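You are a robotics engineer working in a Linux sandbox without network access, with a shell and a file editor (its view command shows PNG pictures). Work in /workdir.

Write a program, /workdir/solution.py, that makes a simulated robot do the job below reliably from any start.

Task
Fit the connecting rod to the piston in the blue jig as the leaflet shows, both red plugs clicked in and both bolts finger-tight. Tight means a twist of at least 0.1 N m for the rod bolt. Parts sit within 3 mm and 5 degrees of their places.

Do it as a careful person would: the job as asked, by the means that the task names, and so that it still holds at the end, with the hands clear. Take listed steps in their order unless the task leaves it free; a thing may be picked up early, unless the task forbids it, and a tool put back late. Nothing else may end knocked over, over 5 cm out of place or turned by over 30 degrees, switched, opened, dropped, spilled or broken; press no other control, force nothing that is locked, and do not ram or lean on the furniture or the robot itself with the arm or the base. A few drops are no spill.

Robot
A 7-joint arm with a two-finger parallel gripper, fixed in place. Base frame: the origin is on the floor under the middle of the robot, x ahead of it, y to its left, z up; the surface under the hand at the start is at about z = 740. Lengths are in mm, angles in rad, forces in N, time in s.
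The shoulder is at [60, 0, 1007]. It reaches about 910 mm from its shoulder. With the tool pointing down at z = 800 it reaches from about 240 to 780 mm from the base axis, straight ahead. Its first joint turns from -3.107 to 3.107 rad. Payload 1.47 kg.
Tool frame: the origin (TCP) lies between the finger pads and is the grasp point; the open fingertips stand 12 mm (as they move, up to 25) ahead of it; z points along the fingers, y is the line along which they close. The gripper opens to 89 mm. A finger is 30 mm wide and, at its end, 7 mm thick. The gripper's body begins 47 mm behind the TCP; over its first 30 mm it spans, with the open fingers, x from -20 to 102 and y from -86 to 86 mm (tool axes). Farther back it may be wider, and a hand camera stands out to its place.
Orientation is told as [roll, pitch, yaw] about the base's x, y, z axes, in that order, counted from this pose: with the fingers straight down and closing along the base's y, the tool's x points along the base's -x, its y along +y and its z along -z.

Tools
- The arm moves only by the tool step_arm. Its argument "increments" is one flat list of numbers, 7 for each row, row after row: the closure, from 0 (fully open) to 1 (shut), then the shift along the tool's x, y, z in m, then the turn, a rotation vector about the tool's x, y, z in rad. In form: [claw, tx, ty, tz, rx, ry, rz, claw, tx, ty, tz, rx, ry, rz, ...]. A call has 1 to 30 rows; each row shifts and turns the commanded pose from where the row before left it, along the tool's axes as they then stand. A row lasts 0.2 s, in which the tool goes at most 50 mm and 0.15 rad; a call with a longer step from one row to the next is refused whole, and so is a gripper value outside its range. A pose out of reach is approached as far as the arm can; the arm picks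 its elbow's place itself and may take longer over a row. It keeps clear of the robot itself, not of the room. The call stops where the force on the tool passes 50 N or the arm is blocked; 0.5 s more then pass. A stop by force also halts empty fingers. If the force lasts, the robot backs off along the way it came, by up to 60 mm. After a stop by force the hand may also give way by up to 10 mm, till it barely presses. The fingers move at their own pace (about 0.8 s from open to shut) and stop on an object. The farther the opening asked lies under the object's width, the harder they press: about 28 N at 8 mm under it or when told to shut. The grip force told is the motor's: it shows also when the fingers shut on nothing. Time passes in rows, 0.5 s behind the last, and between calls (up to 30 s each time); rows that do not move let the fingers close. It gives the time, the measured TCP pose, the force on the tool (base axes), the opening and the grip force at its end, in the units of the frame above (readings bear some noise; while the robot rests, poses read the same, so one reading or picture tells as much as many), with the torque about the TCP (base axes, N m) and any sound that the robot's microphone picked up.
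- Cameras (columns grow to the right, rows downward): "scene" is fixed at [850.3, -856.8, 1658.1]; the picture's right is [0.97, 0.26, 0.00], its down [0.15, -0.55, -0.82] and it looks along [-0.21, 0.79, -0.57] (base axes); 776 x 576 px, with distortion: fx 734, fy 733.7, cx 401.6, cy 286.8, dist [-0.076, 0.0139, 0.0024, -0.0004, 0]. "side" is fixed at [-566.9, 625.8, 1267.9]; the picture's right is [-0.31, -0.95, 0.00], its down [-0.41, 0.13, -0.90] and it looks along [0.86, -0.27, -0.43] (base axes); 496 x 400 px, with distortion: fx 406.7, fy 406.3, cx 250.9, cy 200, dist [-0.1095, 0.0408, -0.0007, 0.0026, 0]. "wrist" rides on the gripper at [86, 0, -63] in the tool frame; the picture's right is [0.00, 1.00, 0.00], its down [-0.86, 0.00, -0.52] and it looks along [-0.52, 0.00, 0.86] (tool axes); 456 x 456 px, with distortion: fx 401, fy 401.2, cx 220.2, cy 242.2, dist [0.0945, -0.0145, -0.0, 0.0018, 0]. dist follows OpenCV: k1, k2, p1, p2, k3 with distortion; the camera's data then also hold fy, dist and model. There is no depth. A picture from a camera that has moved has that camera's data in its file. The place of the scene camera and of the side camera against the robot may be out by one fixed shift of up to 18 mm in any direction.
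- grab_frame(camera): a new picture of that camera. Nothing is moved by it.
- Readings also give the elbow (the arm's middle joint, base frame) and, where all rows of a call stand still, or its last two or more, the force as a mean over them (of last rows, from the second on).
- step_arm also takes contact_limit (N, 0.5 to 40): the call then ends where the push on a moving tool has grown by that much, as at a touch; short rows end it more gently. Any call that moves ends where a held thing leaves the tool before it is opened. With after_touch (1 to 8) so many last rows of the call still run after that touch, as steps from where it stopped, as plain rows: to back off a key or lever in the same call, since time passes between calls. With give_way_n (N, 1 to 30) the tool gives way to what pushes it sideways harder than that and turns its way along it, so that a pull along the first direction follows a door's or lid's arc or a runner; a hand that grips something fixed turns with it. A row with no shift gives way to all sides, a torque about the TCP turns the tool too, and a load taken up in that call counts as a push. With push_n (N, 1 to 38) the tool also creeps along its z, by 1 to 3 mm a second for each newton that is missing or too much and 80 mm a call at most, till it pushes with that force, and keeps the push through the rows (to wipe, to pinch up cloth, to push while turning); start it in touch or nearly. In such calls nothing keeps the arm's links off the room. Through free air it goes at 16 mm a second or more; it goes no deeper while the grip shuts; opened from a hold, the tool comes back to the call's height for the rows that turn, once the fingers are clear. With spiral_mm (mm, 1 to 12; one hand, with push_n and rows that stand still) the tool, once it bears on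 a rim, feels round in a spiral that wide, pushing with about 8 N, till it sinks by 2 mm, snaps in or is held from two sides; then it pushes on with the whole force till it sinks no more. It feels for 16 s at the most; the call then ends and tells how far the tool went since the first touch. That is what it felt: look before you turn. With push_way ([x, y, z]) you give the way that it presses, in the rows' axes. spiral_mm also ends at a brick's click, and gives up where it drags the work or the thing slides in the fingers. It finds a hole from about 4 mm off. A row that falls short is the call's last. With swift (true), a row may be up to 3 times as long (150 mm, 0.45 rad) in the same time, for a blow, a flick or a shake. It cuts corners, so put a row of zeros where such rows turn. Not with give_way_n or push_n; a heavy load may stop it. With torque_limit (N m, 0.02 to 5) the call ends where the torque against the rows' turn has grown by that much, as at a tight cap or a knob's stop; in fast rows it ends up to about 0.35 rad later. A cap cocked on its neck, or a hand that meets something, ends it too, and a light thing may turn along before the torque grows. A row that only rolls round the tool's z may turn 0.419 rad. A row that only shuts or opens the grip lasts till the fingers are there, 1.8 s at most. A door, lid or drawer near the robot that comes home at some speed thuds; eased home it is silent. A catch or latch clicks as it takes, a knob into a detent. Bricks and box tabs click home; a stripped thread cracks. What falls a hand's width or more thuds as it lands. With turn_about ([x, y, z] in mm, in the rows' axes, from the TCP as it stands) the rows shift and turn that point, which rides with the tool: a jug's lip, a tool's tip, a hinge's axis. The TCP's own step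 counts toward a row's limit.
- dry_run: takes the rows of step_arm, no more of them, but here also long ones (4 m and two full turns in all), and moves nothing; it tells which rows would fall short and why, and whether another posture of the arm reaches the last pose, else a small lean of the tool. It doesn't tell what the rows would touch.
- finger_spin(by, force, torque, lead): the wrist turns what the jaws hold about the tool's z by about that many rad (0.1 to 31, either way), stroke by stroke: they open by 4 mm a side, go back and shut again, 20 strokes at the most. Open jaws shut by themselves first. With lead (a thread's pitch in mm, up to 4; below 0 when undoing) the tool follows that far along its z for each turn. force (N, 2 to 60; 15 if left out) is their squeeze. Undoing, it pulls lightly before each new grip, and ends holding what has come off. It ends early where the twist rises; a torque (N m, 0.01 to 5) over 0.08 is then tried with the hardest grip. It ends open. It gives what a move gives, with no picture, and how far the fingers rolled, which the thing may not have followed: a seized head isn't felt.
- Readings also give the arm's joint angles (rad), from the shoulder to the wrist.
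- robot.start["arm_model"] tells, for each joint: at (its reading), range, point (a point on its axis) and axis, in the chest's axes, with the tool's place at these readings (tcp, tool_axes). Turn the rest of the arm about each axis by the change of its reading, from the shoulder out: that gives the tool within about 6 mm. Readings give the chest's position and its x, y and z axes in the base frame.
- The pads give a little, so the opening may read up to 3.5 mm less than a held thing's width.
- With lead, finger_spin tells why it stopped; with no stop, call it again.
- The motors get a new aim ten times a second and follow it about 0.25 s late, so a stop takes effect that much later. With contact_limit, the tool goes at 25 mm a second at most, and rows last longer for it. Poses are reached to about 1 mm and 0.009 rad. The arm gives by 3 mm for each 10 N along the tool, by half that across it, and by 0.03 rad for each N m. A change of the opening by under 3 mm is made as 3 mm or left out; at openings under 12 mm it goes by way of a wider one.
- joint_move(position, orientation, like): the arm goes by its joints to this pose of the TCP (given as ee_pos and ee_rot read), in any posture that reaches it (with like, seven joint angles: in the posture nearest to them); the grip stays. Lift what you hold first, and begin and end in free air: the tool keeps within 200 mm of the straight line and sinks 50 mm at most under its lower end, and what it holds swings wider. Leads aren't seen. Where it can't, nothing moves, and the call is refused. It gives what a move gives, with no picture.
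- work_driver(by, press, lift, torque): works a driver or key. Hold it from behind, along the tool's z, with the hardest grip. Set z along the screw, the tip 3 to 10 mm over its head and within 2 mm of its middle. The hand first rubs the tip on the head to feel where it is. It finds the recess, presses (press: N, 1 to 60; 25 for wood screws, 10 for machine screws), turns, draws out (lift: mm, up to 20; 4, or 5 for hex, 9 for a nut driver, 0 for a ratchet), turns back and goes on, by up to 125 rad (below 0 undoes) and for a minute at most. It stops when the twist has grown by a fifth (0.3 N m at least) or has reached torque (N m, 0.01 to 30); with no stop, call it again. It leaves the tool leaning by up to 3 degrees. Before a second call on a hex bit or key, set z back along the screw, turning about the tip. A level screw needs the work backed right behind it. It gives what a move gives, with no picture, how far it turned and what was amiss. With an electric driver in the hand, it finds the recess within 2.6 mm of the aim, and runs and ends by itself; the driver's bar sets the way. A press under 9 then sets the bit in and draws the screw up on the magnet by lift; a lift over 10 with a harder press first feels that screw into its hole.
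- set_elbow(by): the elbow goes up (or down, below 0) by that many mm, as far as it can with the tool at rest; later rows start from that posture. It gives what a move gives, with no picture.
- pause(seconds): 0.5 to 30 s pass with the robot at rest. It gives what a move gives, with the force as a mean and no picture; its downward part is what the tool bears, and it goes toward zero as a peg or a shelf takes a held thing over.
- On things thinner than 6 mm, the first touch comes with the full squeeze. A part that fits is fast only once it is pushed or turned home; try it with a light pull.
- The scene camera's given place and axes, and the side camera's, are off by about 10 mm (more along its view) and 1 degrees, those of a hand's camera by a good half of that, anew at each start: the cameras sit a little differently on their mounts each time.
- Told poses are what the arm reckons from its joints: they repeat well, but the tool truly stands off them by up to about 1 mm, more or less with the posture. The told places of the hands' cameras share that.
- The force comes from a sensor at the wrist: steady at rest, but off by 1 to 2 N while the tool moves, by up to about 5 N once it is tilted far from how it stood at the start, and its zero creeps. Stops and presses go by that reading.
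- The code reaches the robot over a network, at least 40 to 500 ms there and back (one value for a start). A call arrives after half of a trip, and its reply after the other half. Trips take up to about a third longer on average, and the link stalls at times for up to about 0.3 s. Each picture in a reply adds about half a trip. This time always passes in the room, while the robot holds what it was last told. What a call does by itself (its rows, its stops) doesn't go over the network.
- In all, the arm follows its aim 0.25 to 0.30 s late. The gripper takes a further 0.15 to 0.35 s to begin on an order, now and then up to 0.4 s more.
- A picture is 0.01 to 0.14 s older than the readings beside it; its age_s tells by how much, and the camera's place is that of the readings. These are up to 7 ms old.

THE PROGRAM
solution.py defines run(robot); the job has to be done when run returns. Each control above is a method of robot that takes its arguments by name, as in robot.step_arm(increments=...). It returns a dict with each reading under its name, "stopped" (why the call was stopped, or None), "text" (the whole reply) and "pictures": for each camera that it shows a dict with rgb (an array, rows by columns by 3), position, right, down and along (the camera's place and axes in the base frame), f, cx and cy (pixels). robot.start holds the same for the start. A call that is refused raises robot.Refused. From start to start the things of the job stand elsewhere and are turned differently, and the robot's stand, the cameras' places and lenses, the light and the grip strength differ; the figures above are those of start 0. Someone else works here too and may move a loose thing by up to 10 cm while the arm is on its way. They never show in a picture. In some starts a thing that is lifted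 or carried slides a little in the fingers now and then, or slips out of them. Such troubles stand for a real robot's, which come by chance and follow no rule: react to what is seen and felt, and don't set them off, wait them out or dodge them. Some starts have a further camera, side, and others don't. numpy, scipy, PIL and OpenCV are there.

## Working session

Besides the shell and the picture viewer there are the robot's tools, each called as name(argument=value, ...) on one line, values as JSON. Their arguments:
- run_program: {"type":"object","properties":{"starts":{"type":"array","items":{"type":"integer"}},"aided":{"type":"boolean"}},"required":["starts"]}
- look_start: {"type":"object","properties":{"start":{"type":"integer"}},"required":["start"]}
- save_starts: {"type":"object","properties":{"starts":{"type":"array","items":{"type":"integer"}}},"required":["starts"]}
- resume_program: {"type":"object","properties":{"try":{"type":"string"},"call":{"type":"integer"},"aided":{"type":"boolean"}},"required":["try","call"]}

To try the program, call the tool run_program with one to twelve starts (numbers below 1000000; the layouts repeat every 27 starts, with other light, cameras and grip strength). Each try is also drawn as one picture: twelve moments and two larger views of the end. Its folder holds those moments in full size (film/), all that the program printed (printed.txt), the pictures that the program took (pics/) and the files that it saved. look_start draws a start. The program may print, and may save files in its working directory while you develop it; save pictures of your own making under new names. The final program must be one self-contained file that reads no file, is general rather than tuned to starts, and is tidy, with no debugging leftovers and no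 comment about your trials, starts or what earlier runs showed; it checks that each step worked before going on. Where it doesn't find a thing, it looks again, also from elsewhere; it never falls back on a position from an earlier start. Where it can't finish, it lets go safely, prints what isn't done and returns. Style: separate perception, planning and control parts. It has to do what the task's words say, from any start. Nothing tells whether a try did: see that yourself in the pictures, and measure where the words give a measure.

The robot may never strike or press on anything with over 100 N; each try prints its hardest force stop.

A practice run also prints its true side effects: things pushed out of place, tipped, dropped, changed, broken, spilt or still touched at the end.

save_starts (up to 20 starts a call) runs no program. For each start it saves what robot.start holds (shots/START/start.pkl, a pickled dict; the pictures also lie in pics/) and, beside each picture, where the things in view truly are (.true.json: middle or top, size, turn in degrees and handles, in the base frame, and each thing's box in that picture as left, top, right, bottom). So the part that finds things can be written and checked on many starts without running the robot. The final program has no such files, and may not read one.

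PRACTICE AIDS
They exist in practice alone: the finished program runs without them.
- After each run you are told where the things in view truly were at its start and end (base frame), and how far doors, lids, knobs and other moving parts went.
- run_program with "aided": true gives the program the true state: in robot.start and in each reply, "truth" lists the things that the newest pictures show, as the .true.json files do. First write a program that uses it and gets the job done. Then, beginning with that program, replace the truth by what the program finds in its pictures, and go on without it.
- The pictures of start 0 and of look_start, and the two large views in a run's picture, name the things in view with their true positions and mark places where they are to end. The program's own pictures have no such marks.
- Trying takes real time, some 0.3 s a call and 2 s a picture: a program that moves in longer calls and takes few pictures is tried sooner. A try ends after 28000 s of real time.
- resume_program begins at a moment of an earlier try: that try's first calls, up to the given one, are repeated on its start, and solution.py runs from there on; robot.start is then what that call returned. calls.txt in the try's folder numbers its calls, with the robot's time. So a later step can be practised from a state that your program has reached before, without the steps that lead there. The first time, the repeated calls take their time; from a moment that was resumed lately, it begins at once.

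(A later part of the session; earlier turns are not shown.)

```bash
cd /workdir && cat src/q3_handler.py src/p5_seats.py src/d6_scene.py
```

```text
class Load:
    """A part in the hand: `hold` is the tool's pose in the part's frame, `origin` the visit that picked it up."""

    def __init__(self, kind, hold, opening, origin):
        self.kind, self.hold, self.opening, self.origin = kind, hold, opening, origin

    @property
    def balls(self):
        return load_of(self.kind, self.hold)

    def part_at(self, tool):
        return Part(self.kind, tool @ inv(self.hold))


class Handler:
    """Picks parts up, carries them and sets them down."""

    def __init__(self, arm, lookout):
        self.arm, self.lookout, self.scene, self.load = arm, lookout, lookout.scene, None

    def space(self, *without):
        return Space(self.arm.kinematics, self.scene.obstacles(*without))

    def go_aloft(self):
        """Draws the arm back, high over the bench."""
        q = np.array([heading(self.scene.jig[:3, 3]), -0.3, 0, 1.9, 0, np.pi - 1.6, 0])
        self.arm.travel(self.scene.obstacles(), self.arm.kinematics.forward(q)[0][0], q)

    def approach(self, goal, posture, opening):
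        """Brings the empty hand to the goal, with the jaws at the opening."""
        arm = self.arm
        if abs(opening - arm.opening) > 1:
            if min(self.space().margins(arm.q[None], round(jaws, 0))[0]
                   for jaws in np.linspace(arm.opening, opening, 5)[1:]) < 3:
                self.go_aloft()
            arm.set_jaws(opening)
        arm.travel(self.scene.obstacles(), goal, posture)

    def pick(self, part, views, visit):
        arm, scene, kind, others = self.arm, self.scene, part.kind, self.scene.bodies(part)
        self.approach(visit.empty, visit.empty_q, visit.opening)
        views = [*views, self.lookout.picture()]
        seen = best_fit(kind, [part.T], views[-1:], others, spread([1, 1, 1, 0.02, 0.02, 0.02]), (4, 2))
        if seen.share < 0.2 and seen.length > 15:
            raise Setback(f"the {kind.name} is no longer there")
        arm.true_up()
        if not arm.slide(visit.tool, 3, 5) and gap(arm.T, visit.tool)[0] > 2.5:
            arm.slide(visit.empty, 4, 12)
            raise Setback(f"the hand met something on its way to the {kind.name}")
        views += [self.lookout.picture()] * 2
        freedom = spread([1, 1, 0.2, 3e-4, 3e-4, 0.03] if part.lying else [1, 1, 1, 0.01, 0.01, 0.01])
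        seen = best_fit(kind, [part.T], views, others, freedom, (4, 2))
        hold = clamped(kind, inv(arm.T) @ seen.T @ inv(part.T) @ visit.tool @ inv(visit.hold), visit.hold)
        arm.set_jaws(0)
        if not min(visit.width - 5, 3) < arm.opening < visit.width + 2.2:
            self.leave(visit)
            raise Setback(f"the jaws did not close on the {kind.name} as they should")
        scene.loose.remove(part)
        self.load = Load(kind, hold, arm.opening, visit)
        if not arm.shift(visit.loaded[:3, 3] - visit.tool[:3, 3], 4, 14) or not self.holds_load():
            raise Setback(f"the {kind.name} did not come up")

    def holds_load(self):
        return self.load is not None and self.arm.opening > 0.5 * self.load.opening

    def visit_with_load(self, seat, alike=None):
        seat = copy.copy(seat)
        seat.steepest += rad(8)
        return visit_with(self.space(), seat, Holds(self.load.hold, self.load.origin.width), alike)

    def carry(self, visit):
        """Brings the load to where it goes in at the visit."""
        load = self.load
        if visit is None:
            raise Setback(f"the {load.kind.name} cannot be brought to its place as it is held")
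        load.hold = visit.hold
        if np.all(np.less(gap(self.arm.aim, visit.loaded), (8, 0.12))):
            self.arm.slide(visit.loaded, 3, 12)
        else:
            self.arm.travel(self.scene.obstacles(), visit.loaded, visit.loaded_q, load.balls)
        if not self.holds_load():
            raise Setback(f"the {load.kind.name} slipped out")
        return visit

    def sight_load(self, view):
        """Corrects the hold by what the view shows of the load; tells whether it had slid markedly."""
        load, others = self.load, self.scene.bodies()
        expected = load.part_at(view.tool)
        seen = between_pads(expected, view, others)
        if seen.share < 0.3:
            wider = between_pads(expected, view, others, True)
            seen = wider if wider.share > max(seen.share + 0.1, 0.38) else seen
        if seen.share < 0.2:
            return False
        ray, off = unit(expected.middle - view.position), seen.middle - expected.middle
        across = off - ray * (off @ ray)
        slid = np.linalg.norm(across) > 1.2 or abs(off @ ray) > 2.2 or load.kind.misfit(seen.T, expected.T)[1] > rad(2.5)
        load.hold = inv(seen.T if slid else shifted(expected.T, across)) @ view.tool
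        return slid

    def aim_by_sight(self, visit, view):
        """Moves the visit by as much as the view shows the jig to be off, and trues the hand up for it."""
        scene = self.scene
        marks = [scene.jig_body, scene.piston, *(part for part in scene.fitted.values() if part.kind in (ROD, CAP))]
        visit.shift(common_shift(marks, view, scene.bodies() + ([self.load.part_at(view.tool)] if self.load else [])))
        self.arm.true_up()

    def line_up(self, seat):
        """Carries the load to its seat, and gives the visit as corrected by sight."""
        visit = self.carry(self.visit_with_load(seat))
        view = self.lookout.picture()
        if self.sight_load(view):
            anew = self.visit_with_load(seat, AS_IT_IS) or self.visit_with_load(seat)
            if anew or gap(self.load.hold, visit.hold)[1] > rad(5):
                visit, view = self.carry(anew), self.lookout.picture()
        visit.shift(apply(visit.tool @ inv(visit.hold), seat.kind.mesh.middle) - self.load.part_at(visit.tool).middle)
        self.aim_by_sight(visit, view)
        return visit

    def advance(self, visit, way, beyond, touch):
        """Goes in at the visit till a touch, at most so far beyond it; tells how far short of it the tool stays."""
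        if self.short_of(visit, way) < 16 or self.arm.slide(shifted(visit.tool, -way * 14), 2.5, touch):
            self.arm.slide(shifted(visit.tool, way * beyond), 1.2, touch)
        return self.short_of(visit, way)

    def short_of(self, visit, way):
        return (visit.tool[:3, 3] - self.arm.T[:3, 3]) @ way

    def leave(self, visit):
        self.load = None
        self.arm.set_jaws(visit.opening)
        self.arm.shift(visit.empty[:3, 3] - visit.tool[:3, 3], 4, 10)

    def set_down(self, visit):
        """Lowers the load onto what is under it and lets it go, as a loose part."""
        if self.advance(visit, -Z, 0 if visit.gap else 5, 4) > 13:
            self.arm.slide(visit.loaded, 4, 12)
            raise Setback(f"something is in the way of the {self.load.kind.name}")
        part = self.load.part_at(shifted(self.arm.T, -Z * visit.gap))
        part.share = 1.0
        self.scene.loose.append(part)
        self.leave(visit)

    def shove(self, part, wanted=None):
        """Pushes a part out of a tight place, by a shift that is wanted; tells whether there was a way to."""
        arm, load, space = self.arm, self.load, self.space(part)
        pushers = [RodEnd(load.hold, load.origin.width)] if load else [Fingertips(0.0), Fingertips(88.0)]
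        plan = plan_shove(space, part, filter(wanted or np.any, roomier_shifts(space, part)), pushers)
        if plan is None:
            return False
        pusher, start, posture, by = plan
        if load:
            arm.travel(self.scene.obstacles(), start, posture, load.balls)
        else:
            self.approach(start, posture, pusher.opening)
        arm.true_up()
        arm.shift(by, 2, 8)
        went = (arm.T[:3, 3] - start[:3, 3]) @ unit(by)
        part.T = shifted(part.T, unit(by) * max(went - pusher.sway, 0))
        arm.shift(-unit(by) * np.clip(went, 0, 8), 2, 15)
        return True

    def fetch(self, seat, boldness):
        """Takes a part in such a way that it can go to the seat, by way of the bench if need be."""
        for _ in range(5):
            part, views = self.lookout.locate(seat)
            transfer = Transfer(self.space(part), self.scene.jig, part, seat, boldness)
            if not transfer.has_way_in:
                raise Setback("the hand cannot get at its place")
            plan = transfer.by_grips()
            if plan is None and boldness % 1 and self.shove(part):
                continue
            plan = plan or transfer.anyhow()
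            if plan is None and self.shove(part):
                continue
            if plan is None:
                raise Setback(f"there is no way to take the {part.kind.name}")
            visit, goal = plan
            self.pick(part, views, visit)
            if goal is seat:
                return
            self.set_down(self.carry(self.visit_with_load(goal)))
        raise Setback(f"no good hold on the {seat.kind.name} was found")

    def recover(self):
        """Ends with an empty hand and a true chart: puts a load back, or looks for one that was lost."""
        arm, load = self.arm, self.load
        if load is not None:
            arm.rest(4)
            if self.holds_load():
                if gap(arm.aim, load.origin.tool)[0] > gap(load.origin.loaded, load.origin.tool)[0] + 3:
                    arm.travel(self.scene.obstacles(), load.origin.loaded, load.origin.loaded_q, load.balls)
                self.set_down(load.origin)
            elif load.kind is ROD:
                self.load, self.scene.rod_fell, arm.bumped = None, True, True
            else:
                self.load = None
                self.lookout.search(load.kind, load.part_at(arm.T).middle)
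        if arm.bumped:
            arm.bumped = False
            self.lookout.search(None)


def assembly(jig):
    """The seats of all parts in the leaflet's order, each with its name."""
    def at(x, y, z, turned=np.eye(4)):
        return jig @ pose((x, y, z)) @ turned

    def letting_go(gaps, cost_per_mm):
        return [(gap, spread, gap * cost_per_mm + extra) for gap in gaps for spread, extra in ((8, 0), (4, 0.4))]

    right, level_tool = jig[:3, 0], rad(92)
    holes = (("rear", BOLT_SPAN), ("front", -BOLT_SPAN))
    return {
        "rod": Seat(ROD, at(0, 0, SPLIT_HEIGHT), -Z, (155, 60), letting_go([0], 0)),
        "pin": Seat(PIN, at(0, 0, PIN_HEIGHT, Z_TO_X), right, [80], letting_go([27, 32, 37, 42], 0.04)),
        "right plug": Seat(PLUG, at(PISTON_FLAT, 0, PIN_HEIGHT, HALF_TURN @ Z_TO_X), -right, (31, 19),
                           letting_go([0], 0), level_tool),
        "left plug": Seat(PLUG, at(-PISTON_FLAT, 0, PIN_HEIGHT, Z_TO_X), right, [32], letting_go([0], 0), level_tool),
        **{f"{side} sleeve": Seat(SLEEVE, at(0, y, SPLIT_HEIGHT + 0.8), -Z, [24], letting_go([0, 1.5, 3], 0.2), level_tool)
           for side, y in holes},
        "lower shell": Seat(SHELL, at(0, 0, SPLIT_HEIGHT, UPSIDE_DOWN), -Z, [42], letting_go([3, 5, 7, 9, 11], 0.2)),
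        "core": Seat(CORE, at(0, 0, SPLIT_HEIGHT, Z_TO_X), -Z, [42], letting_go([0], 0)),
        "upper shell": Seat(SHELL, at(0, 0, SPLIT_HEIGHT), -Z, [40], letting_go([6.5, 8.5, 10.5, 12.5, 14.5], 0.12)),
        "cap": Seat(CAP, at(0, 0, SPLIT_HEIGHT), -Z, [40], letting_go([0, 1.5, 3], 0.25)),
        **{f"{side} bolt": Seat(BOLT, at(0, y, SPLIT_HEIGHT + CAP_BOSS), -Z, [48], letting_go([8, 13, 18, 23], 0.03),
                                level_tool) for side, y in holes},
    }


def edge_on(point, tilt, opening):
    """The tool, tilted about y, with the fingertips' edge that is away from the camera on the point."""
    R = frame_from((math.sin(tilt), 0, -math.cos(tilt)), Y)
    return pose(point - R @ [-15.4 * bool(tilt), 0, fingertip(opening)], R)


def pin_pushes():
    """Poses, in the pin's frame, in which the fingertips push on its left end and fit into the piston's bore."""
    return Holds([inv(Z_TO_X) @ spin(X, rad(lean)) @ edge_on((-32, 0, -3), rad(35), 6) for lean in span(-75, 75, 15)], 6)


def shell_presses():
    """Poses, in the lower shell's frame, in which a fingertip bears on each of its ends."""
    return Holds([UPSIDE_DOWN @ half @ edge_on((0, 0, 0), rad(tilt), 42) for tilt in (0, 15, 30)
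                  for half in (np.eye(4), HALF_TURN)], 42)


def bolt_turns(space, seat):
    """Poses, in a bolt's frame, with the jaws round its head, the best with the wrist's roll in mid range."""
    holds = Holds([spin(Z, rad(yaw)) @ edge_on((0, 0, 7.8), 0, 13) for yaw in span(0, 345, 15)], 24)
    q, costs = space.postures(seat.T @ holds.T)
    return Holds(holds.T, 24, 0.5 * np.abs(q[:, 6]))[np.isfinite(costs)]


def core_clamps():
    """Poses, in the core's frame, with the jaws round both its flanges."""
    return Holds([inv(Z_TO_X) @ spin(Z, rad(yaw)) @ edge_on((0, 0, 10), 0, 32) for yaw in (90, -90)], 44)


def clamped(kind, in_hand, hold):
    """The hold once the jaws have shut on a part that stood at in_hand: they centre it and leave it only its swivel."""
    middle = apply(in_hand, kind.mesh.middle) * [1, 0, 1]
    R = turn(Y * rotvec((in_hand @ hold)[:3, :3])[1]) @ hold[:3, :3].T
    return inv(pose(middle - R @ kind.mesh.middle, R))


def between_pads(part, view, others, searching=False):
    """The part as the view shows it, if it can only have slid or swivelled between the pads."""
    axes, in_hand = view.tool[:3, :3], apply(inv(view.tool) @ part.T, part.mesh.points)
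    beyond = np.hypot(np.maximum(np.abs(in_hand[:, 0]) - 14, 0), np.maximum(in_hand[:, 2] - fingertip(view.opening) + 1, 0))
    pivot = np.average(part.mesh.points, axis=0, weights=np.exp(-beyond))
    moves = grid((-5, 0, 5), [0], (-5, 0, 5), [0], (-0.4, 0, 0.4), [0]) if searching else np.zeros((1, 6))
    starts = [stepped(part.T, np.kron(np.eye(2), axes) @ move, pivot) for move in moves]
    return best_fit(part.kind, starts, [view], others, spread([0.6, 0.3, 0.6, 0.004, 0.04, 0.004], axes), pivot=pivot)


def seated(seat, views, others, play=0.4):
    """The part in or over its seat as the views show it; in doubt, it is taken to be in."""
    within = best_fit(seat.kind, [seat.T], views, others, spread([play, play, 0.4, 0.01, 0.01, 0.01]), (4, 2, 2))
    anyhow = best_fit(seat.kind, [seat.short(rise) for rise in (0, 3, 6, 10)], views, others, spread([2, 2, 3, 0.1, 0.1, 0.1]))
    return within if within.share > 0.92 * anyhow.share else anyhow


def common_shift(bodies, view, others):
    """The small shift of all the bodies that lays their edges best on those of the view."""
    outlines = [Outline(view, body, [*(other for other in others if other is not body), *view.fingers])
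                for body in bodies]
    rows = [(outline.pull, *outline.search(4), outline.weights) for outline in outlines]
    return settle(*map(np.concatenate, zip(*rows)), np.eye(3) / 0.5 ** 2, np.zeros(3), 4)[0]


class Scene:
    """What is known of the bench: the jig, the fixtures, the loose parts and, by their seats, the fitted ones."""

    def __init__(self, jig):
        self.jig, self.white = jig, np.zeros(2)
        self.jig_body, self.piston = Body(JIG, jig), Body(PISTON, jig)
        self.fixtures, self.loose, self.fitted, self.rod_fell = {}, [], {}, False

    def bodies(self, *without):
        known = [self.jig_body, self.piston, *self.fixtures.values(), *self.loose, *self.fitted.values()]
        return [body for body in known if body not in without]

    def obstacles(self, *without):
        unseen = [] if "leaflet" in self.fixtures else [Body(LEFT_END, self.jig)]
        return [*self.bodies(*without), *unseen, Body(ROOM, self.jig)]

    def lacking(self):
        known = collections.Counter(part.kind for part in [*self.loose, *self.fitted.values()])
        return collections.Counter(STOCK) - known

    def chart_fixtures(self, views):
        self.white, found = find_fixtures(self.jig, views)
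        self.fixtures.update(found)
        if "stand" in self.fixtures and self.lacking()[ROD]:
            self.loose.append(Part(ROD, self.fixtures["stand"].T @ pose((0, 0, STAND_HEIGHT))))

    def confirm(self, part, views):
        """Fits a loose part to the views, or forgets it if they don't show it; tells which."""
        found = measured(part, views, self.bodies(part), self.jig[2, 3])
        if found.share < convincing(part.kind):
            self.loose.remove(part)
            return False
        part.T, part.share, part.lying = found.T, found.share, found.lying
        return True

    def review(self, views):
        """Brings the loose parts up to date with the views; gives the spots that stay unexplained."""
        for part in [part for part in self.loose if part.kind is not ROD or self.rod_fell]:
            near = nearest_views(views, part.middle, self.bodies(part), 5)
            if len(near) > 1:
                self.confirm(part, near)
        flat = [self.jig_body, Body(BENCH_TOP, self.jig), *(b for b in self.fixtures.values() if b.mesh is not LEAFLET)]
        found, doubts = find_parts(Chart(self.jig), views, self.white, self.bodies(*flat), flat, self.lacking())
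        self.loose += found
        return doubts

    def candidates(self, seat):
        """The loose parts that could fill the seat: the surest first, and of these the one that is turned most like it."""
        parts = sorted((part for part in self.loose if part.kind is seat.kind), key=lambda part: -part.share)
        wanted = STOCK[seat.kind] - sum(part.kind is seat.kind for part in self.fitted.values())
        return sorted(parts[:wanted], key=lambda part: seat.kind.misfit(part.T, seat.T)[1]) + parts[wanted:]
```

```bash
cd /workdir && cat t41.py; echo -------; cat t43.py; echo -------; cat src/d2_fit.py; echo; cat src/q2_lookout.py
```

```text
exec(open('/workdir/lib.py').read())
import re
M={**MESHES,**{k.name:k.mesh for k in STOCK}}
def roll_of(seat,views,others,jig):
    axes=seat.T[:3,:3]; ends=Mesh(SHELL.mesh.solids)
    out=[]
    for a in span(-12,12,3):
        T=fitted(Body(SHELL.mesh,seat.T@spin(X,rad(a))),views,others,spread([1.5,.4,.4,.04,.004,.01],axes),(3,2,2),np.zeros(3))
        out.append((evidence(Body(SHELL.mesh,T),views,others,.8)[0],np.degrees(rotvec(seat.T[:3,:3].T@T[:3,:3])[0])))
    return out
for a in sys.argv[1:]:
  for f in sorted(glob.glob(f'/workdir/runs/{a}*/shots.pkl')):
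    d=pickle.load(open(f,'rb')); J=d['jig']; log=open(f.replace('shots.pkl','log.txt')).read(); steps=[(int(c),n) for n,c in re.findall(r'== (.*?) [\d.]+ \[c(\d+)',log)]
    seat=assembly(J)['lower shell']; grp=[]
    for i,s in enumerate(d['shots']):
        step=[n for c,n in steps if c<s['call']][-1:]
        if step in(['lower shell'],['core']) and ('check' in s['tag'] or 'centre_core' in s['tag']): grp.append((i,s,step[0]))
    for (i,s,step),(j,s2,_) in zip(grp[::2],grp[1::2]):
        V=[]
        for x in(s,s2):
            v=View({**x['lens'],'rgb':cv2.imdecode(x['jpg'],1)},x['tool'],x['opening']); v.T=v.told@x['mount']; V.append(v)
        B=[Body(M[k],T) for k,T in s['bodies'] if not(k=='shell' and np.linalg.norm(T[:3,3]-seat.T[:3,3])<15)]
        tr=[(t['tilt'],((t['centre']-J[:3,3])@J[:3,:3]).round(1).tolist()) for x in(s,s2) for t in x['truth'] or [] if t['name']=='bearing shell' and np.linalg.norm(t['centre']-seat.T[:3,3])<25]
        o=sorted(roll_of(seat,V,B,J),reverse=True)
        print(f.split('/')[-2],i,step[:5],tr[:1],' '.join('%.1f(%.3f)'%(r,e) for e,r in o[:5]),flush=True)
-------
exec(open('/workdir/lib.py').read())
M={**MESHES,**{k.name:k.mesh for k in STOCK}}
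NAMES={ROD:'connecting rod',CAP:'rod bearing cap',PIN:'gudgeon pin',SHELL:'bearing shell',CORE:'yellow transit core',SLEEVE:'dowel sleeve',PLUG:'red pin plug',BOLT:'rod bolt'}
IN=float(sys.argv[1])
for a in sys.argv[2:]:
  for f in sorted(glob.glob(f'/workdir/runs/{a}*/shots.pkl')):
    d=pickle.load(open(f,'rb')); J=d['jig']
    for i,s in enumerate(d['shots']):
        if not s['load'] or not s['tag'].split()[1] in('line_up','put_in'): continue
        v=View({**s['lens'],'rgb':cv2.imdecode(s['jpg'],1)},s['tool'],s['opening']); v.T=v.told@s['mount']; v.fingers=fingers(v.tool,max(s['opening']-IN,0))
        k=KINDS[s['load'][0]]; B=[Body(M[n],T) for n,T in s['bodies']]; ex=Part(k,v.tool@inv(s['load'][1]))
        seen=between_pads(ex,v,B); 
        if seen.share<.3:
            w=between_pads(ex,v,B,True); seen=w if w.share>max(seen.share+.1,.38) else seen
        ray=unit(ex.middle-v.position); ac=np.cross(ray,v.tool[:3,1]); axes=np.column_stack([unit(ac),v.tool[:3,1],ray])
        pl=best_fit(k,[ex.T],[v],B,spread([2,.3,.05,.002,.002,.002],axes))
        D=lambda p:(drift(inv(v.tool)@p.T,inv(v.tool)@ex.T,k.mesh.middle)*[1,1,1,57.3,57.3,57.3])[[0,2,4]].round(1)
        if k is CORE or np.linalg.norm(seen.middle-pl.middle)>1 or k.misfit(seen.T,ex.T)[1]>rad(2):
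            tr=[t for t in s['truth'] or [] if t['name']==NAMES[k] and np.linalg.norm(t['centre']-ex.middle)<15]
            tl=lambda p:round(math.degrees(math.acos(abs(p.T[2,2]))))
            print(f[14:25],i,k.name,'free %.2f'%seen.share,D(seen),'plain %.2f'%pl.share,D(pl)[:2],'ratio %.2f'%(seen.share/pl.share),*([('true',((tr[0]['centre']-ex.middle)@v.tool[:3,:3])[[0,2]].round(1),tr[0]['tilt'],'tilts',tl(ex),tl(seen))] if tr else [[]])[0],flush=True)
-------
def outlines_of(body, views, others):
    return [Outline(view, body, [*others, *view.fingers]) for view in views]


def drift(T, origin, pivot):
    """The shift of pivot, a point of the body, and the turn that lead from origin to T."""
    return np.concatenate([apply(T, pivot) - apply(origin, pivot), rotvec(T[:3, :3] @ origin[:3, :3].T)])


def stepped(T, step, pivot):
    R = turn(step[3:]) @ T[:3, :3]
    return pose(apply(T, pivot) + step[:3] - R @ pivot, R)


def spread(sigmas, axes=np.eye(3)):
    """The covariance of a pose that may be shifted along and turned about the axes by about that much."""
    both = np.kron(np.eye(2), axes)
    return both @ np.diag(np.square(sigmas)) @ both.T


def fitted(body, views, others, freedom, reaches, pivot=None):
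    """The pose in which the body's edges lie best on those of the views.

    freedom is the covariance of the given pose, taken at the pivot, a point in the body's frame.
    """
    T, stiffness = body.T, np.linalg.inv(freedom)
    pivot = body.mesh.middle if pivot is None else pivot
    for reach in reaches:
        outlines = outlines_of(Body(body.mesh, T), views, others)
        rows = [(o.jacobian(apply(T, pivot)), *o.search(reach), o.weights) for o in outlines]
        step, _ = settle(*map(np.concatenate, zip(*rows)), stiffness, stiffness @ drift(T, body.T, pivot), reach)
        T = stepped(T, step, pivot)
    return T


def evidence(body, views, others, tolerance=1.2):
    """The share of the body's edges that the views bear out, and the length of those that they should show."""
    borne, length = 0.0, 0.0
    for outline in outlines_of(body, views, others):
        offsets, strengths = outline.search(tolerance + 0.5)
        if len(offsets):
            borne += outline.weights @ (strengths * np.exp(-0.5 * (offsets / tolerance) ** 2)).max(1)
            length += outline.weights.sum()
    return borne / max(length, 1.0), length


def calibrated(mount, jig, views, reaches):
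    """The correction to the wrist camera's place and the jig's pose that best explain the views."""
    stiffness = np.diag(1 / np.square([30, 30, 3, 0.002, 0.002, 0.2, 6, 6, 12, 0.012, 0.012, 0.012]))
    expected = jig
    for reach in reaches:
        rows = []
        for view in views:
            view.T = view.told @ mount
            outline = Outline(view, Body(JIG, jig), [Body(PISTON, jig), *view.fingers])
            of_camera = outline.jacobian(view.position) @ np.kron(np.eye(2), view.T[:3, :3])
            rows.append((np.column_stack([outline.jacobian(jig[:3, 3]), -of_camera]),
                         *outline.search(reach), outline.weights))
        so_far = np.concatenate([drift(jig, expected, np.zeros(3)), drift(mount, np.eye(4), np.zeros(3))])
        step, _ = settle(*map(np.concatenate, zip(*rows)), stiffness, stiffness @ so_far, reach)
        jig, mount = stepped(jig, step[:6], np.zeros(3)), mount @ twist(step[6:])
    for view in views:
        view.T = view.told @ mount
    return mount, jig


def upright(part):
    """The part's pose, turned about its own axis, if it has one, till its x points up or ahead."""
    if not part.kind.lathed:
        return part.T
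    axis = part.T[:3, 2]
    return pose(part.T[:3, 3], frame_from(axis, np.cross(axis, Z) if abs(axis[2]) < 0.9 else Y))


def best_fit(kind, starts, views, others, freedom, reaches=(10, 5, 3, 2), pivot=None):
    """The part, fitted from each of the starting poses, that the views bear out best."""
    parts = []
    for start, roll in itertools.product(starts, kind.rolls):
        own = freedom
        if kind.lathed:
            along = np.outer(*[np.concatenate([np.zeros(3), start[:3, 2]])] * 2)
            own = (np.eye(6) - along) @ freedom @ (np.eye(6) - along) + along * (0.1 if len(kind.rolls) > 1 else 1e-8)
        part = Part(kind, fitted(Part(kind, start @ roll), views, others, own, reaches, pivot))
        part.share, part.length = evidence(part, views, others)
        if kind.lathed:
            part.T = pose(part.T[:3, 3], frame_from(part.T[:3, 2], start[:3, 1]))
        parts.append(part)
    return max(parts, key=lambda part: part.share)


LOOSE = spread([5, 5, 3, 0.12, 0.12, 0.12])
ON_TOP = spread([5, 5, 0.05, 3e-4, 3e-4, 0.1])


def laid_down(part, bench, slant, slack):
    """The part's pose when set exactly on the bench or on a board, or None if it does not nearly lie so."""
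    kind, T = part.kind, upright(part)
    up = min(((rest @ S)[2, :3] for rest in kind.rests for S in kind.alike), key=lambda up: angle_between(up, T[2, :3]))
    rested = stepped(part.T, np.concatenate([np.zeros(3), np.cross(T[:3, :3] @ up, Z)]), kind.mesh.middle)
    above = min(apply(rested, kind.mesh.corners)[:, 2].min() - bench - np.array([0, BOARD_TOP]), key=abs)
    return shifted(rested, -Z * above) if angle_between(up, T[2, :3]) < slant and abs(above) < slack else None


def measured(part, views, others, bench, reaches=(8, 5, 3, 2)):
    """The part as the views show it: lying on a top, unless they clearly speak against that."""
    free = best_fit(part.kind, [part.T], views, others, LOOSE, reaches)
    starts = [T for T in (laid_down(start, bench, rad(20), 4.5) for start in (free, part)) if T is not None]
    if not starts:
        return free
    lying = best_fit(part.kind, starts, views, others, ON_TOP, (5, 3, 2))
    lying.lying = True
    return lying if lying.share > 0.86 * free.share - 0.04 * (part.kind is SLEEVE) else free

class Lookout:
    """Takes the wrist camera to where it is needed, and keeps the scene up to date."""

    def __init__(self, arm):
        self.arm, self.mount, self.scene = arm, np.eye(4), None
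        self.camera = View(arm.robot.start["pictures"]["wrist"], arm.T, arm.opening)

    def picture(self):
        self.camera = self.arm.picture(self.mount)
        return self.camera

    def tour(self, obstacles, points, screens, targets, distances, want, most, slants=(0, 20, 40)):
        """Pictures, aimed at the targets from the distances, that show each of the points from `want` sides."""
        space, camera, views = Space(self.arm.kinematics, obstacles), copy.copy(self.camera), []
        camera.opening = self.arm.opening
        options = viewpoints(space, camera, targets, distances, slants)
        for T, q in plan_looks(space, camera, self.arm.q, options, points, screens, np.mean(distances[:2]), want, most):
            with contextlib.suppress(Setback):
                self.arm.travel(obstacles, T, q)
                views.append(self.picture())
        return views

    def close_look(self, body, count=2, slants=(20, 40)):
        scene = self.scene
        points = apply(body.T, thinned(body.mesh.points, body.mesh.radius))
        distances = np.array([170, 230, 310]) + max(body.mesh.radius - 35, 0)
        return self.tour(scene.obstacles(), points, scene.bodies(body), [body.middle], distances, count, count, slants)

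    def _look_round_for_jig(self):
        kinematics = self.arm.kinematics
        for face in sorted(span(-1.5, 1.5, 0.5), key=lambda face: abs(face - self.arm.q[0])):
            q = np.array([face, -0.3, 0, 1.7, 0, np.pi - 1.4, 0])
            self.arm.travel([], kinematics.forward(q)[0][0], q)
            jig = rough_jig([self.picture()])
            if jig is not None:
                return jig
        raise Setback("the blue jig is nowhere to be seen")

    def _look_over_bench(self, jig, obstacles, screens):
        return self.tour(obstacles, apply(jig, grid(span(-460, 600, 40), span(-160, 140, 50), [10])), screens,
                         apply(jig, grid(span(-400, 500, 100), (0, 70), [0])), (330, 400), 3.5, 16)

    def survey(self, use_fixed_cameras):
        """Finds the jig, the true place of the wrist camera, and all that stands on the bench."""
        pictures = self.arm.robot.start["pictures"]
        jig = rough_jig([View(picture) for picture in pictures.values()]) if use_fixed_cameras else None
        jig = self._look_round_for_jig() if jig is None else jig
        corners, middle = thinned(JIG.points, 50), np.array([0, 0, 70])
        views = self.tour([Body(UNSEEN, jig)], apply(jig, corners), [], [apply(jig, middle)], (300, 380), 4, 4)
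        jig = rough_jig(views)
        if jig is None:
            raise Setback("the blue jig is not where it seemed to be")
        self.mount, jig = calibrated(self.mount, jig, views, (24, 16, 8, 4, 2, 2))
        views += self._look_over_bench(jig, [Body(UNSEEN, jig)], [Body(JIG, jig)])
        self.mount, jig = calibrated(self.mount, jig, views, (4, 2, 2))
        scene = Scene(jig)
        scene.chart_fixtures(views)
        close = self.tour([*scene.obstacles(), Body(LOW_THINGS, jig)], apply(jig, corners), scene.bodies(scene.jig_body),
                          apply(jig, grid([0], [0], (60, 165))), (150, 200), 4, 5, (20, 40, 60))
        self.mount, jig = calibrated(self.mount, jig, views + close, (4, 2, 2))
        self.scene = Scene(jig)
        self.scene.chart_fixtures(views + close)
        self._follow_up(self.scene.review(views + close))

    def _follow_up(self, doubts, kind=None):
        """Looks closely at unexplained spots, as long as parts (of the kind) are lacking."""
        for spot in doubts[:4]:
            if self.scene.lacking()[kind] if kind else self.scene.lacking():
                self.scene.review(self.close_look(Part(PIN, pose(spot + 12 * Z)), 3))

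    def search(self, kind, around=None):
        """Looks for parts of a kind: near a place, or else all over the bench."""
        scene = self.scene
        obstacles = [*scene.obstacles(), Body(LOW_THINGS, scene.jig)]
        if around is None:
            views = self._look_over_bench(scene.jig, obstacles, scene.bodies())
            scene.chart_fixtures(views)
        else:
            middle = apply(inv(scene.jig), around) * [1, 1, 0] + 10 * Z
            points = middle + grid(span(-120, 120, 30), span(-120, 120, 30), [0])
            points = points[in_box(points, [*BENCH[0], 0], [*BENCH[1], 20]) & (np.linalg.norm(points - middle, axis=1) < 125)]
            targets = apply(scene.jig, middle + grid((-50, 0, 50), (-50, 0, 50), [0]))
            views = self.tour(obstacles, apply(scene.jig, points), scene.bodies(), targets, (280, 350), 3.5, 6)
        self._follow_up(scene.review(views), kind)

    def locate(self, seat):
        """A loose part for the seat, freshly measured, and the views of it."""
        scene, searched = self.scene, False
        for _ in range(6):
            if scene.candidates(seat):
                part = scene.candidates(seat)[0]
                views = self.close_look(part)
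                if not views or scene.confirm(part, views):
                    return part, views
                self.search(seat.kind, part.middle)
            elif not searched:
                self.search(seat.kind)
                searched = True
        raise Setback(f"no {seat.kind.name} is to be seen")
```

```bash
cd /workdir && cat src/c_models.py
```

```text
# ======================================================================================
# The things of the job
# ======================================================================================

BENCH_HEIGHT = 740.5
SPLIT_HEIGHT = 196.1      # of the rod's split face, when the rod hangs in the jig
STAND_HEIGHT = 168.0      # of the same face in the orange stand
PIN_HEIGHT = 60.8
PISTON_FLAT = 39.5
BOLT_SPAN = 36.5
CAP_BOSS = 23.9
BOARD_TOP = 8.0
WALL = 164.0
BENCH = np.array([[-880, -172], [620, 158]])
TINTS = {"grey": (0, 0), "wood": (0.22, -0.4), "copper": (0.35, -0.5), "orange": (0.62, -0.72), "red": (1.0, 0),
         "yellow": (0.17, -1.15), "blue": (-0.5, 0.42)}


def hanger(split):
    """The two pockets that carry the rod's ears, and the bar that joins them."""
    ledge, chamfer, top = split - 25.4, split - 18.9, split - 15.0
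    pocket = [block((-18, 18), (30.2, 51.8), (split - 37.3, ledge)),
              prism([(46, ledge), (51.8, ledge), (51.8, top), (49, top), (46, chamfer)], -18, 18)]
    cheek = [(12.55, ledge), (18, ledge), (18, top), (15.5, top), (12.55, chamfer)]
    pocket += [prism(cheek, 32.2, 45.8).at(spin(Z, np.pi / 2)), prism(cheek, -45.8, -32.2).at(spin(Z, -np.pi / 2))]
    return [block((-25.9, -18), (-51.8, 51.8), (split - 49.2, split - 34.3)),
            *pocket, *(solid.at(HALF_TURN) for solid in pocket)]


def cradle(T):
    """The posts on which a plug lies, its stem along x."""
    posts = [block((-19, -13), (-3, 3), (8, 19))]
    for side in (1, -1):
        posts += [block((1.2, 5.8), (14 * side, 17.5 * side), (8, 24.6)),
                  block((17.2, 22.9), (7.6 * side, 11.3 * side), (8, 26))]
    return [post.at(T) for post in posts]


def half_bearing(boss, inner=26.7, outer=33.9):
    """The arch that is both the cap and, upside down, the rod's big end."""
    rise = math.asin(boss / outer)
    return prism([(inner, 0), (45.5, 0), (45.5, boss), *arc(outer, rise, np.pi - rise, 10),
                  (-45.5, boss), (-45.5, 0), *arc(inner, np.pi, 0, 16)[:-1]], -12, 12)


def piston():
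    flat = math.acos(PISTON_FLAT / 42.6)
    side = arc(42.6, flat - np.pi / 2, np.pi / 2 - flat, 12)
    waist = prism(side + [(-y, -z) for y, z in side], 42, 80).at(spin(Y, -np.pi / 2))
    solids = [lathe([(0, 11.5), (42.6, 11.5), (42.6, 42), (0, 42)], 32), tube(39.3, 42.6, 80, 88.2, 32)]
    holes = [hole_mark((0, 0, PISTON_FLAT), 13.8, pose((0, 0, PIN_HEIGHT)) @ spin(Y, turned))
             for turned in (np.pi / 2, -np.pi / 2)]
    bored = Solid(waist.triangles, lambda p: np.maximum(waist.distance(p), 13.8 - np.hypot(p[:, 1], p[:, 2] - PIN_HEIGHT)))
    return Mesh(solids + [bored], holes)


JIG = Mesh([block((-69.4, 69.4), (-84.6, 84.6), (0, 11.5)), block((-25, 17.2), (52.6, 79.4), (11.5, 169.3)),
            tube(43, 50.1, 11.5, 27, 32), *hanger(SPLIT_HEIGHT)],
           [hole_mark((x, y, 13.7), 4.5) for x, y in grid((-58, 58), (-73, 73))], 3)
PISTON = piston()
STAND = Mesh([block((-44.5, 44.5), (-59.5, 79.7), (0, 10)), block((-25.5, 17.7), (53.1, 67.4), (10, 141)),
              *hanger(STAND_HEIGHT)], spacing=3)
WIDE_BOARD = Mesh([block((-85, 85), (-120, 120), (0, BOARD_TOP)), block((-70, 70), (85.5, 115.5), (8, 38)),
                   *(lathe([(0, 8), (3.6, 8), (3.6, 15), (0, 15)], 12).at(pose((x, 40, 0))) for x in (-35, 35)),
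                   *(block((x - 2.9, x + 2.9), (y - 1.8, y + 1.8), (8, 19)) for x, y in grid((-10, 30), (-69, -101))),
                   *cradle(pose((0, -20, 0)))], [hole_mark((x, 100, 38), 4.5) for x in (-35, 35)], 3)
NARROW_BOARD = Mesh([block((-45, 45), (-120, 120), (0, BOARD_TOP)),
                     *(block((-half, half), (y - 1.85, y + 1.85), (8, top))
                       for half, y, top in ((16, 97.6, 15), (16, 53.6, 15), (10, 4.5, 16.4), (10, -43.8, 16.4))),
                     *cradle(pose((0, -90, 0)) @ HALF_TURN)], spacing=3)
LEAFLET = Mesh([prism([(-96, 3), (-90, 0), (45, 262), (39, 265)], -210, 210), block((-210, 210), (-90, 97), (0, 3)),
                prism([(-88, 3), (86, 3), (-8, 160)], -126, 126)], spacing=6)
BENCH_TOP = Mesh([block(BENCH[:, 0], BENCH[:, 1], (-30, 0))], spacing=12)
ROOM = Mesh([block(BENCH[:, 0], BENCH[:, 1], (-60, 0)), block((-1500, 1500), (WALL, 400), (-60, 1200)),
             block((-1500, 1500), (130, 400), (425, 1200))], spacing=500)
LOW_THINGS = Mesh([block(BENCH[:, 0], BENCH[:, 1], (0, 62))], spacing=500)
LEFT_END = Mesh([block((-950, -340), (-172, 400), (0, 280))], spacing=500)
UNSEEN = Mesh([block((-950, 680), (-220, 400), (-60, 215)), block((-950, -290), (-220, 400), (0, 290)),
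               block((-1500, 1500), (WALL - 35, 400), (0, 1200)), block((-1500, 1500), (95, 400), (415, 1200))],
              spacing=500)
PEDESTAL = Mesh([block((-160, 220), (-200, 240), (600, 740)), block((-260, 20), (60, 300), (1520, 1720)),
                 lathe([(0, 740), (40, 740), (40, 1600), (0, 1600)]).at(pose((-120, 190, 0)))], spacing=500)
TRUNK = Mesh([lathe([(0, 740), (75, 740), (115, 940), (115, 1080), (0, 1080)]).at(pose((60, 0, 0)))], spacing=500)


class Grip:
    """A family of ways to hold a part, all with the jaws closing along the same line.

    The pads should cover `need` of the contact points; `toward` is the tool's way at no tilt.
    Slides and depths tell how far beside and past the anchor the fingertips may stand, `margin` how
    far they have to keep off the part's wider pieces, and `reserve` how far it should be able to slide.
    """

    def __init__(self, width, across, toward, anchor, contacts, need, tilts, slides, depths,
                 cost=0.0, centring=0.01, margin=0.0, reserve=0.0):
        self.width, self.across, self.toward, self.anchor = width, across, toward, np.array(anchor, float)
        self.contacts, self.need, self.cost, self.centring, self.margin = contacts, need, cost, centring, margin
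        self.tilts, self.slides, self.depths, self.reserve = rad(np.array(tilts, float)), slides, depths, reserve


class Kind:
    """A kind of loose part: its shape, the turns that leave it alike, its rests and its grips.

    A lathed part may be turned about its z at will; `rolls` are those of such turns that look different.
    `drops` are the heights over the bench at which it may be let go without tumbling, and
    `leans` are the ways, besides its rests, in which it may be found after a fall.
    """

    def __init__(self, name, mesh, colour, rests, grips, lathed=False, reversible=False, rolls=(0,), drops=(0,),
                 leans=()):
        self.name, self.mesh, self.colour, self.grips, self.lathed = name, mesh, colour, grips, lathed
        self.rolls, self.drops, self.leans = [spin(Z, rad(roll)) for roll in rolls], drops, leans
        self.rests = [shifted(T, -Z * apply(T, mesh.corners)[:, 2].min()) for T in rests]
        turns = [spin(Z, a) for a in np.arange(24) * np.pi / 12] if lathed else [np.eye(4), HALF_TURN]
        self.alike = np.array(turns + [T @ UPSIDE_DOWN for T in turns if reversible])
        self.skin = thinned(mesh.points, 5)

    def misfit(self, T, goal):
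        """How far, in mm and rad, the part at T is from the goal."""
        D = inv(goal) @ T
        angles = [angle_between(D[:3, 2], S[:3, 2]) if self.lathed else gap(D, S)[1] for S in self.alike]
        return np.linalg.norm(apply(D, self.mesh.middle) - self.mesh.middle), min(angles)

    def lies(self):
        """The different ways to lie on a level top, or to lean on something, with the middle over the origin."""
        found, yaws = [], [spin(Z, rad(yaw)) for yaw in span(0, 359, 15 if self.mesh.radius < 32 else 10)]
        for T in (yaw @ rest for rest in self.rests for yaw in yaws):
            if all(self.misfit(T, other)[1] > 0.05 for other in found):
                found.append(T)
        found += [yaw @ lean for lean in self.leans for yaw in yaws]
        return [shifted(T, [*-apply(T, self.mesh.middle)[:2], -apply(T, self.mesh.corners)[:, 2].min()]) for T in found]


def on_axis(z0, z1):
    return grid([0], [0], np.arange(z0, z1 + 0.1))


def on_face(mesh, x, limit=46):
    points = grid([x], np.arange(-limit, limit + 1), np.arange(-35, 36))
    return points[mesh.distance(points, 1) < -0.2] * [0, 1, 1]


def span(start, stop, step):
    return np.arange(start, stop + step / 2, step)


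def make_rod():
    shank = [(-9.3, -120), (9.3, -120), (13.8, -42), (20, -28), (-20, -28), (-13.8, -42)]
    mesh = Mesh([half_bearing(25.4).at(UPSIDE_DOWN), prism(shank, -7.7, 7.7),
                 tube(13.9, 18.2, -12, 12, 32).at(pose((0, 0, PIN_HEIGHT - SPLIT_HEIGHT)) @ Z_TO_X)],
                [hole_mark((0, y, 0), 6.2) for y in (-BOLT_SPAN, BOLT_SPAN)])
    grips = [Grip(24, X, -Z, (0, 0, -30), on_face(mesh, 11), 160, span(-40, 40, 10), span(-12, 12, 4),
                  span(0, 9, 1.5), centring=0.15),
             Grip(27.5, Y, -X, (0, 0, -62), grid(span(-6, 6, 2), [0], span(-75, -47, 2)), 60, span(-60, 30, 15),
                  span(-16, 16, 4), span(2, 14, 3), 2.5),
             Grip(24.5, Y, -X, (0, 0, -90), grid(span(-6, 6, 2), [0], span(-103, -75, 2)), 60, span(-60, 30, 15),
                  span(-12, 12, 4), span(2, 14, 3), 4.5)]
    leans = [spin(Y, rad(90 - rise)) @ spin(Z, rad(roll))
             for roll, rise in ((0, 9), (0, -9), (25, 6), (-25, 6), (55, 11), (-55, 11), (90, 14))]
    return Kind("rod", mesh, "grey", [Z_TO_X], grips, leans=leans)


def make_pin():
    grips = [Grip(27.4, Y, -X, (0, 0, 0), on_axis(-30, 30), 16, span(-50, 50, 10), span(0, 30, 5), span(4, 28, 4))]
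    return Kind("pin", Mesh([tube(7.5, 13.72, -32, 32, 32, 1.45)]), "grey", [Z_TO_X, np.eye(4)], grips, True, True)


def make_plug():
    profile = [(0, -20), (7, -20), (7.75, -19.2), (7.75, -2.6), (16.45, -2.6), (16.45, 0), (12.85, 0), (12.85, 6),
               (12.1, 6.8), (7.2, 6.8), (7.2, 23.5), (5.5, 26), (0, 26)]
    grips = [Grip(15.5, Y, -X, (0, 0, -11), on_axis(-19, -4), 13, [*span(-90, -15, 15), *span(-7, 35, 7)],
                  span(-20, 20, 2), span(3, 15, 3))]
    rests = [spin(Y, rad(69)), spin(Y, rad(116)), np.eye(4)]
    return Kind("plug", Mesh([lathe(profile, 32)], spacing=1.5), "red", rests, grips, True)


def make_sleeve():
    mesh = Mesh([tube(4.25, 6, -8, 8, 24, 0.6)], spacing=1.5)
    grips = [Grip(12, Y, -Z, (0, 0, 4), on_axis(-7, 7), 5, span(0, 90, 15), span(-18, 18, 3), span(1.5, 10.5, 1.5))]
    return Kind("sleeve", mesh, "grey", [np.eye(4), Z_TO_X], grips, True, True)


def make_shell():
    mesh = Mesh([prism(arc(26.4, 0, np.pi, 16) + arc(24.4, np.pi, 0, 16), -11.85, 11.85)])
    bow = np.array([(0, *p) for p in arc(25.4, 0, np.pi, 80)])
    grips = [Grip(23.7, X, -Z, (0, 0, 25.4), bow, 14, span(-45, 45, 15), span(-12, 12, 6), span(3, 13, 2), reserve=10),
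             Grip(23.7, X, -Z, (0, 0, 25.4), bow, 14, span(135, 225, 15), span(-24, 24, 6), span(-5, 5, 1), reserve=8),
             Grip(52.8, Y, -Z, (0, 0, 1), grid(span(-11, 11, 2), [0], (1, 4)), 10, span(-180, 165, 15), span(-15, 15, 5),
                  (-0.5, 2, 6, 10), 1.0, reserve=10)]
    return Kind("shell", mesh, "copper", [np.eye(4), UPSIDE_DOWN, Z_TO_X], grips, drops=(0, 14, 19))


def make_core():
    profile = [(0, -16), (28, -16), (28, -13.7), (24.15, -13.7), (24.15, 13.7), (28, 13.7), (28, 16), (0, 16)]
    disc = np.array([(*p, 0) for p in grid(span(-27, 27, 3), span(-27, 27, 3)) if np.hypot(*p) < 27])
    grips = [Grip(32, Z, -X, (0, 0, 0), disc, 70, [0], [0], span(-12, 8, 4)),
             Grip(56, Y, -Z, (0, 0, 0), grid([0], [0], (-14.7, 14.7)), 2, span(0, 60, 15), span(-12, 12, 4),
                  span(0, 16, 4), 1.0)]
    return Kind("core", Mesh([lathe(profile, 32)]), "yellow", [Z_TO_X, np.eye(4)], grips, True, True)


def make_cap():
    mesh = Mesh([half_bearing(CAP_BOSS)], [hole_mark((0, y, CAP_BOSS), 4.4) for y in (-BOLT_SPAN, BOLT_SPAN)])
    grips = [Grip(24, X, -Z, (0, 0, 30), on_face(mesh, 11, 30), 70, span(-50, 50, 10), span(-12, 12, 3),
                  span(0, 9, 1.5))]
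    return Kind("cap", mesh, "grey", [np.eye(4), Z_TO_X], grips)


def make_bolt():
    shank = [(0, -37), (2.8, -37), (3.6, -36.2), (3.6, 0), (8.3, 0), (8.3, 1.5), (0, 1.5)]
    mesh = Mesh([lathe(shank, 20), lathe([(0, 1.5), (7.5, 1.5), (7.5, 12), (0, 12)], 6)], spacing=1.5)
    grips = [Grip(13.6, Y, -Z, (0, 0, 7.5), on_axis(3, 11), 6, span(0, 90, 15), span(-18, 18, 1.5), span(1.5, 7.5, 2),
                  margin=1.3),
             Grip(7.3, Y, -X, (0, 0, -17), on_axis(-36, -2), 20, span(-45, 45, 15), span(-6, 6, 3), span(3, 12, 1.5),
                  margin=1.3)]
    return Kind("bolt", mesh, "grey", [spin(Y, rad(82.6)), UPSIDE_DOWN], grips, True, rolls=(0, 20, 40), drops=(0, 5))


ROD, PIN, PLUG, SLEEVE = make_rod(), make_pin(), make_plug(), make_sleeve()
SHELL, CORE, CAP, BOLT = make_shell(), make_core(), make_cap(), make_bolt()
STOCK = {ROD: 1, PIN: 1, PLUG: 2, SLEEVE: 2, SHELL: 2, CORE: 1, CAP: 1, BOLT: 2}


class Part(Body):
    """A part at a pose, with the share of its edges that pictures have borne out, and whether it lies on a top."""

    def __init__(self, kind, T, share=0.0, lying=False):
        super().__init__(kind.mesh, T)
        self.kind, self.share, self.lying, self.length = kind, share, lying, 0.0


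def fingertip(opening):
    """How far the fingertips stand ahead of the TCP."""
    return math.sqrt(55 ** 2 - (opening / 2 - 9) ** 2) - 30


FINGER = Mesh([prism([(0, -50), (22, -50), (12.5, -43), (12.5, -18), (7.2, -17), (7.2, 0), (0, 0)], -15.4, 15.4)])


def fingers(tool, opening):
    return [Body(FINGER, tool @ side @ pose((0, opening / 2, fingertip(opening)))) for side in (np.eye(4), HALF_TURN)]
```

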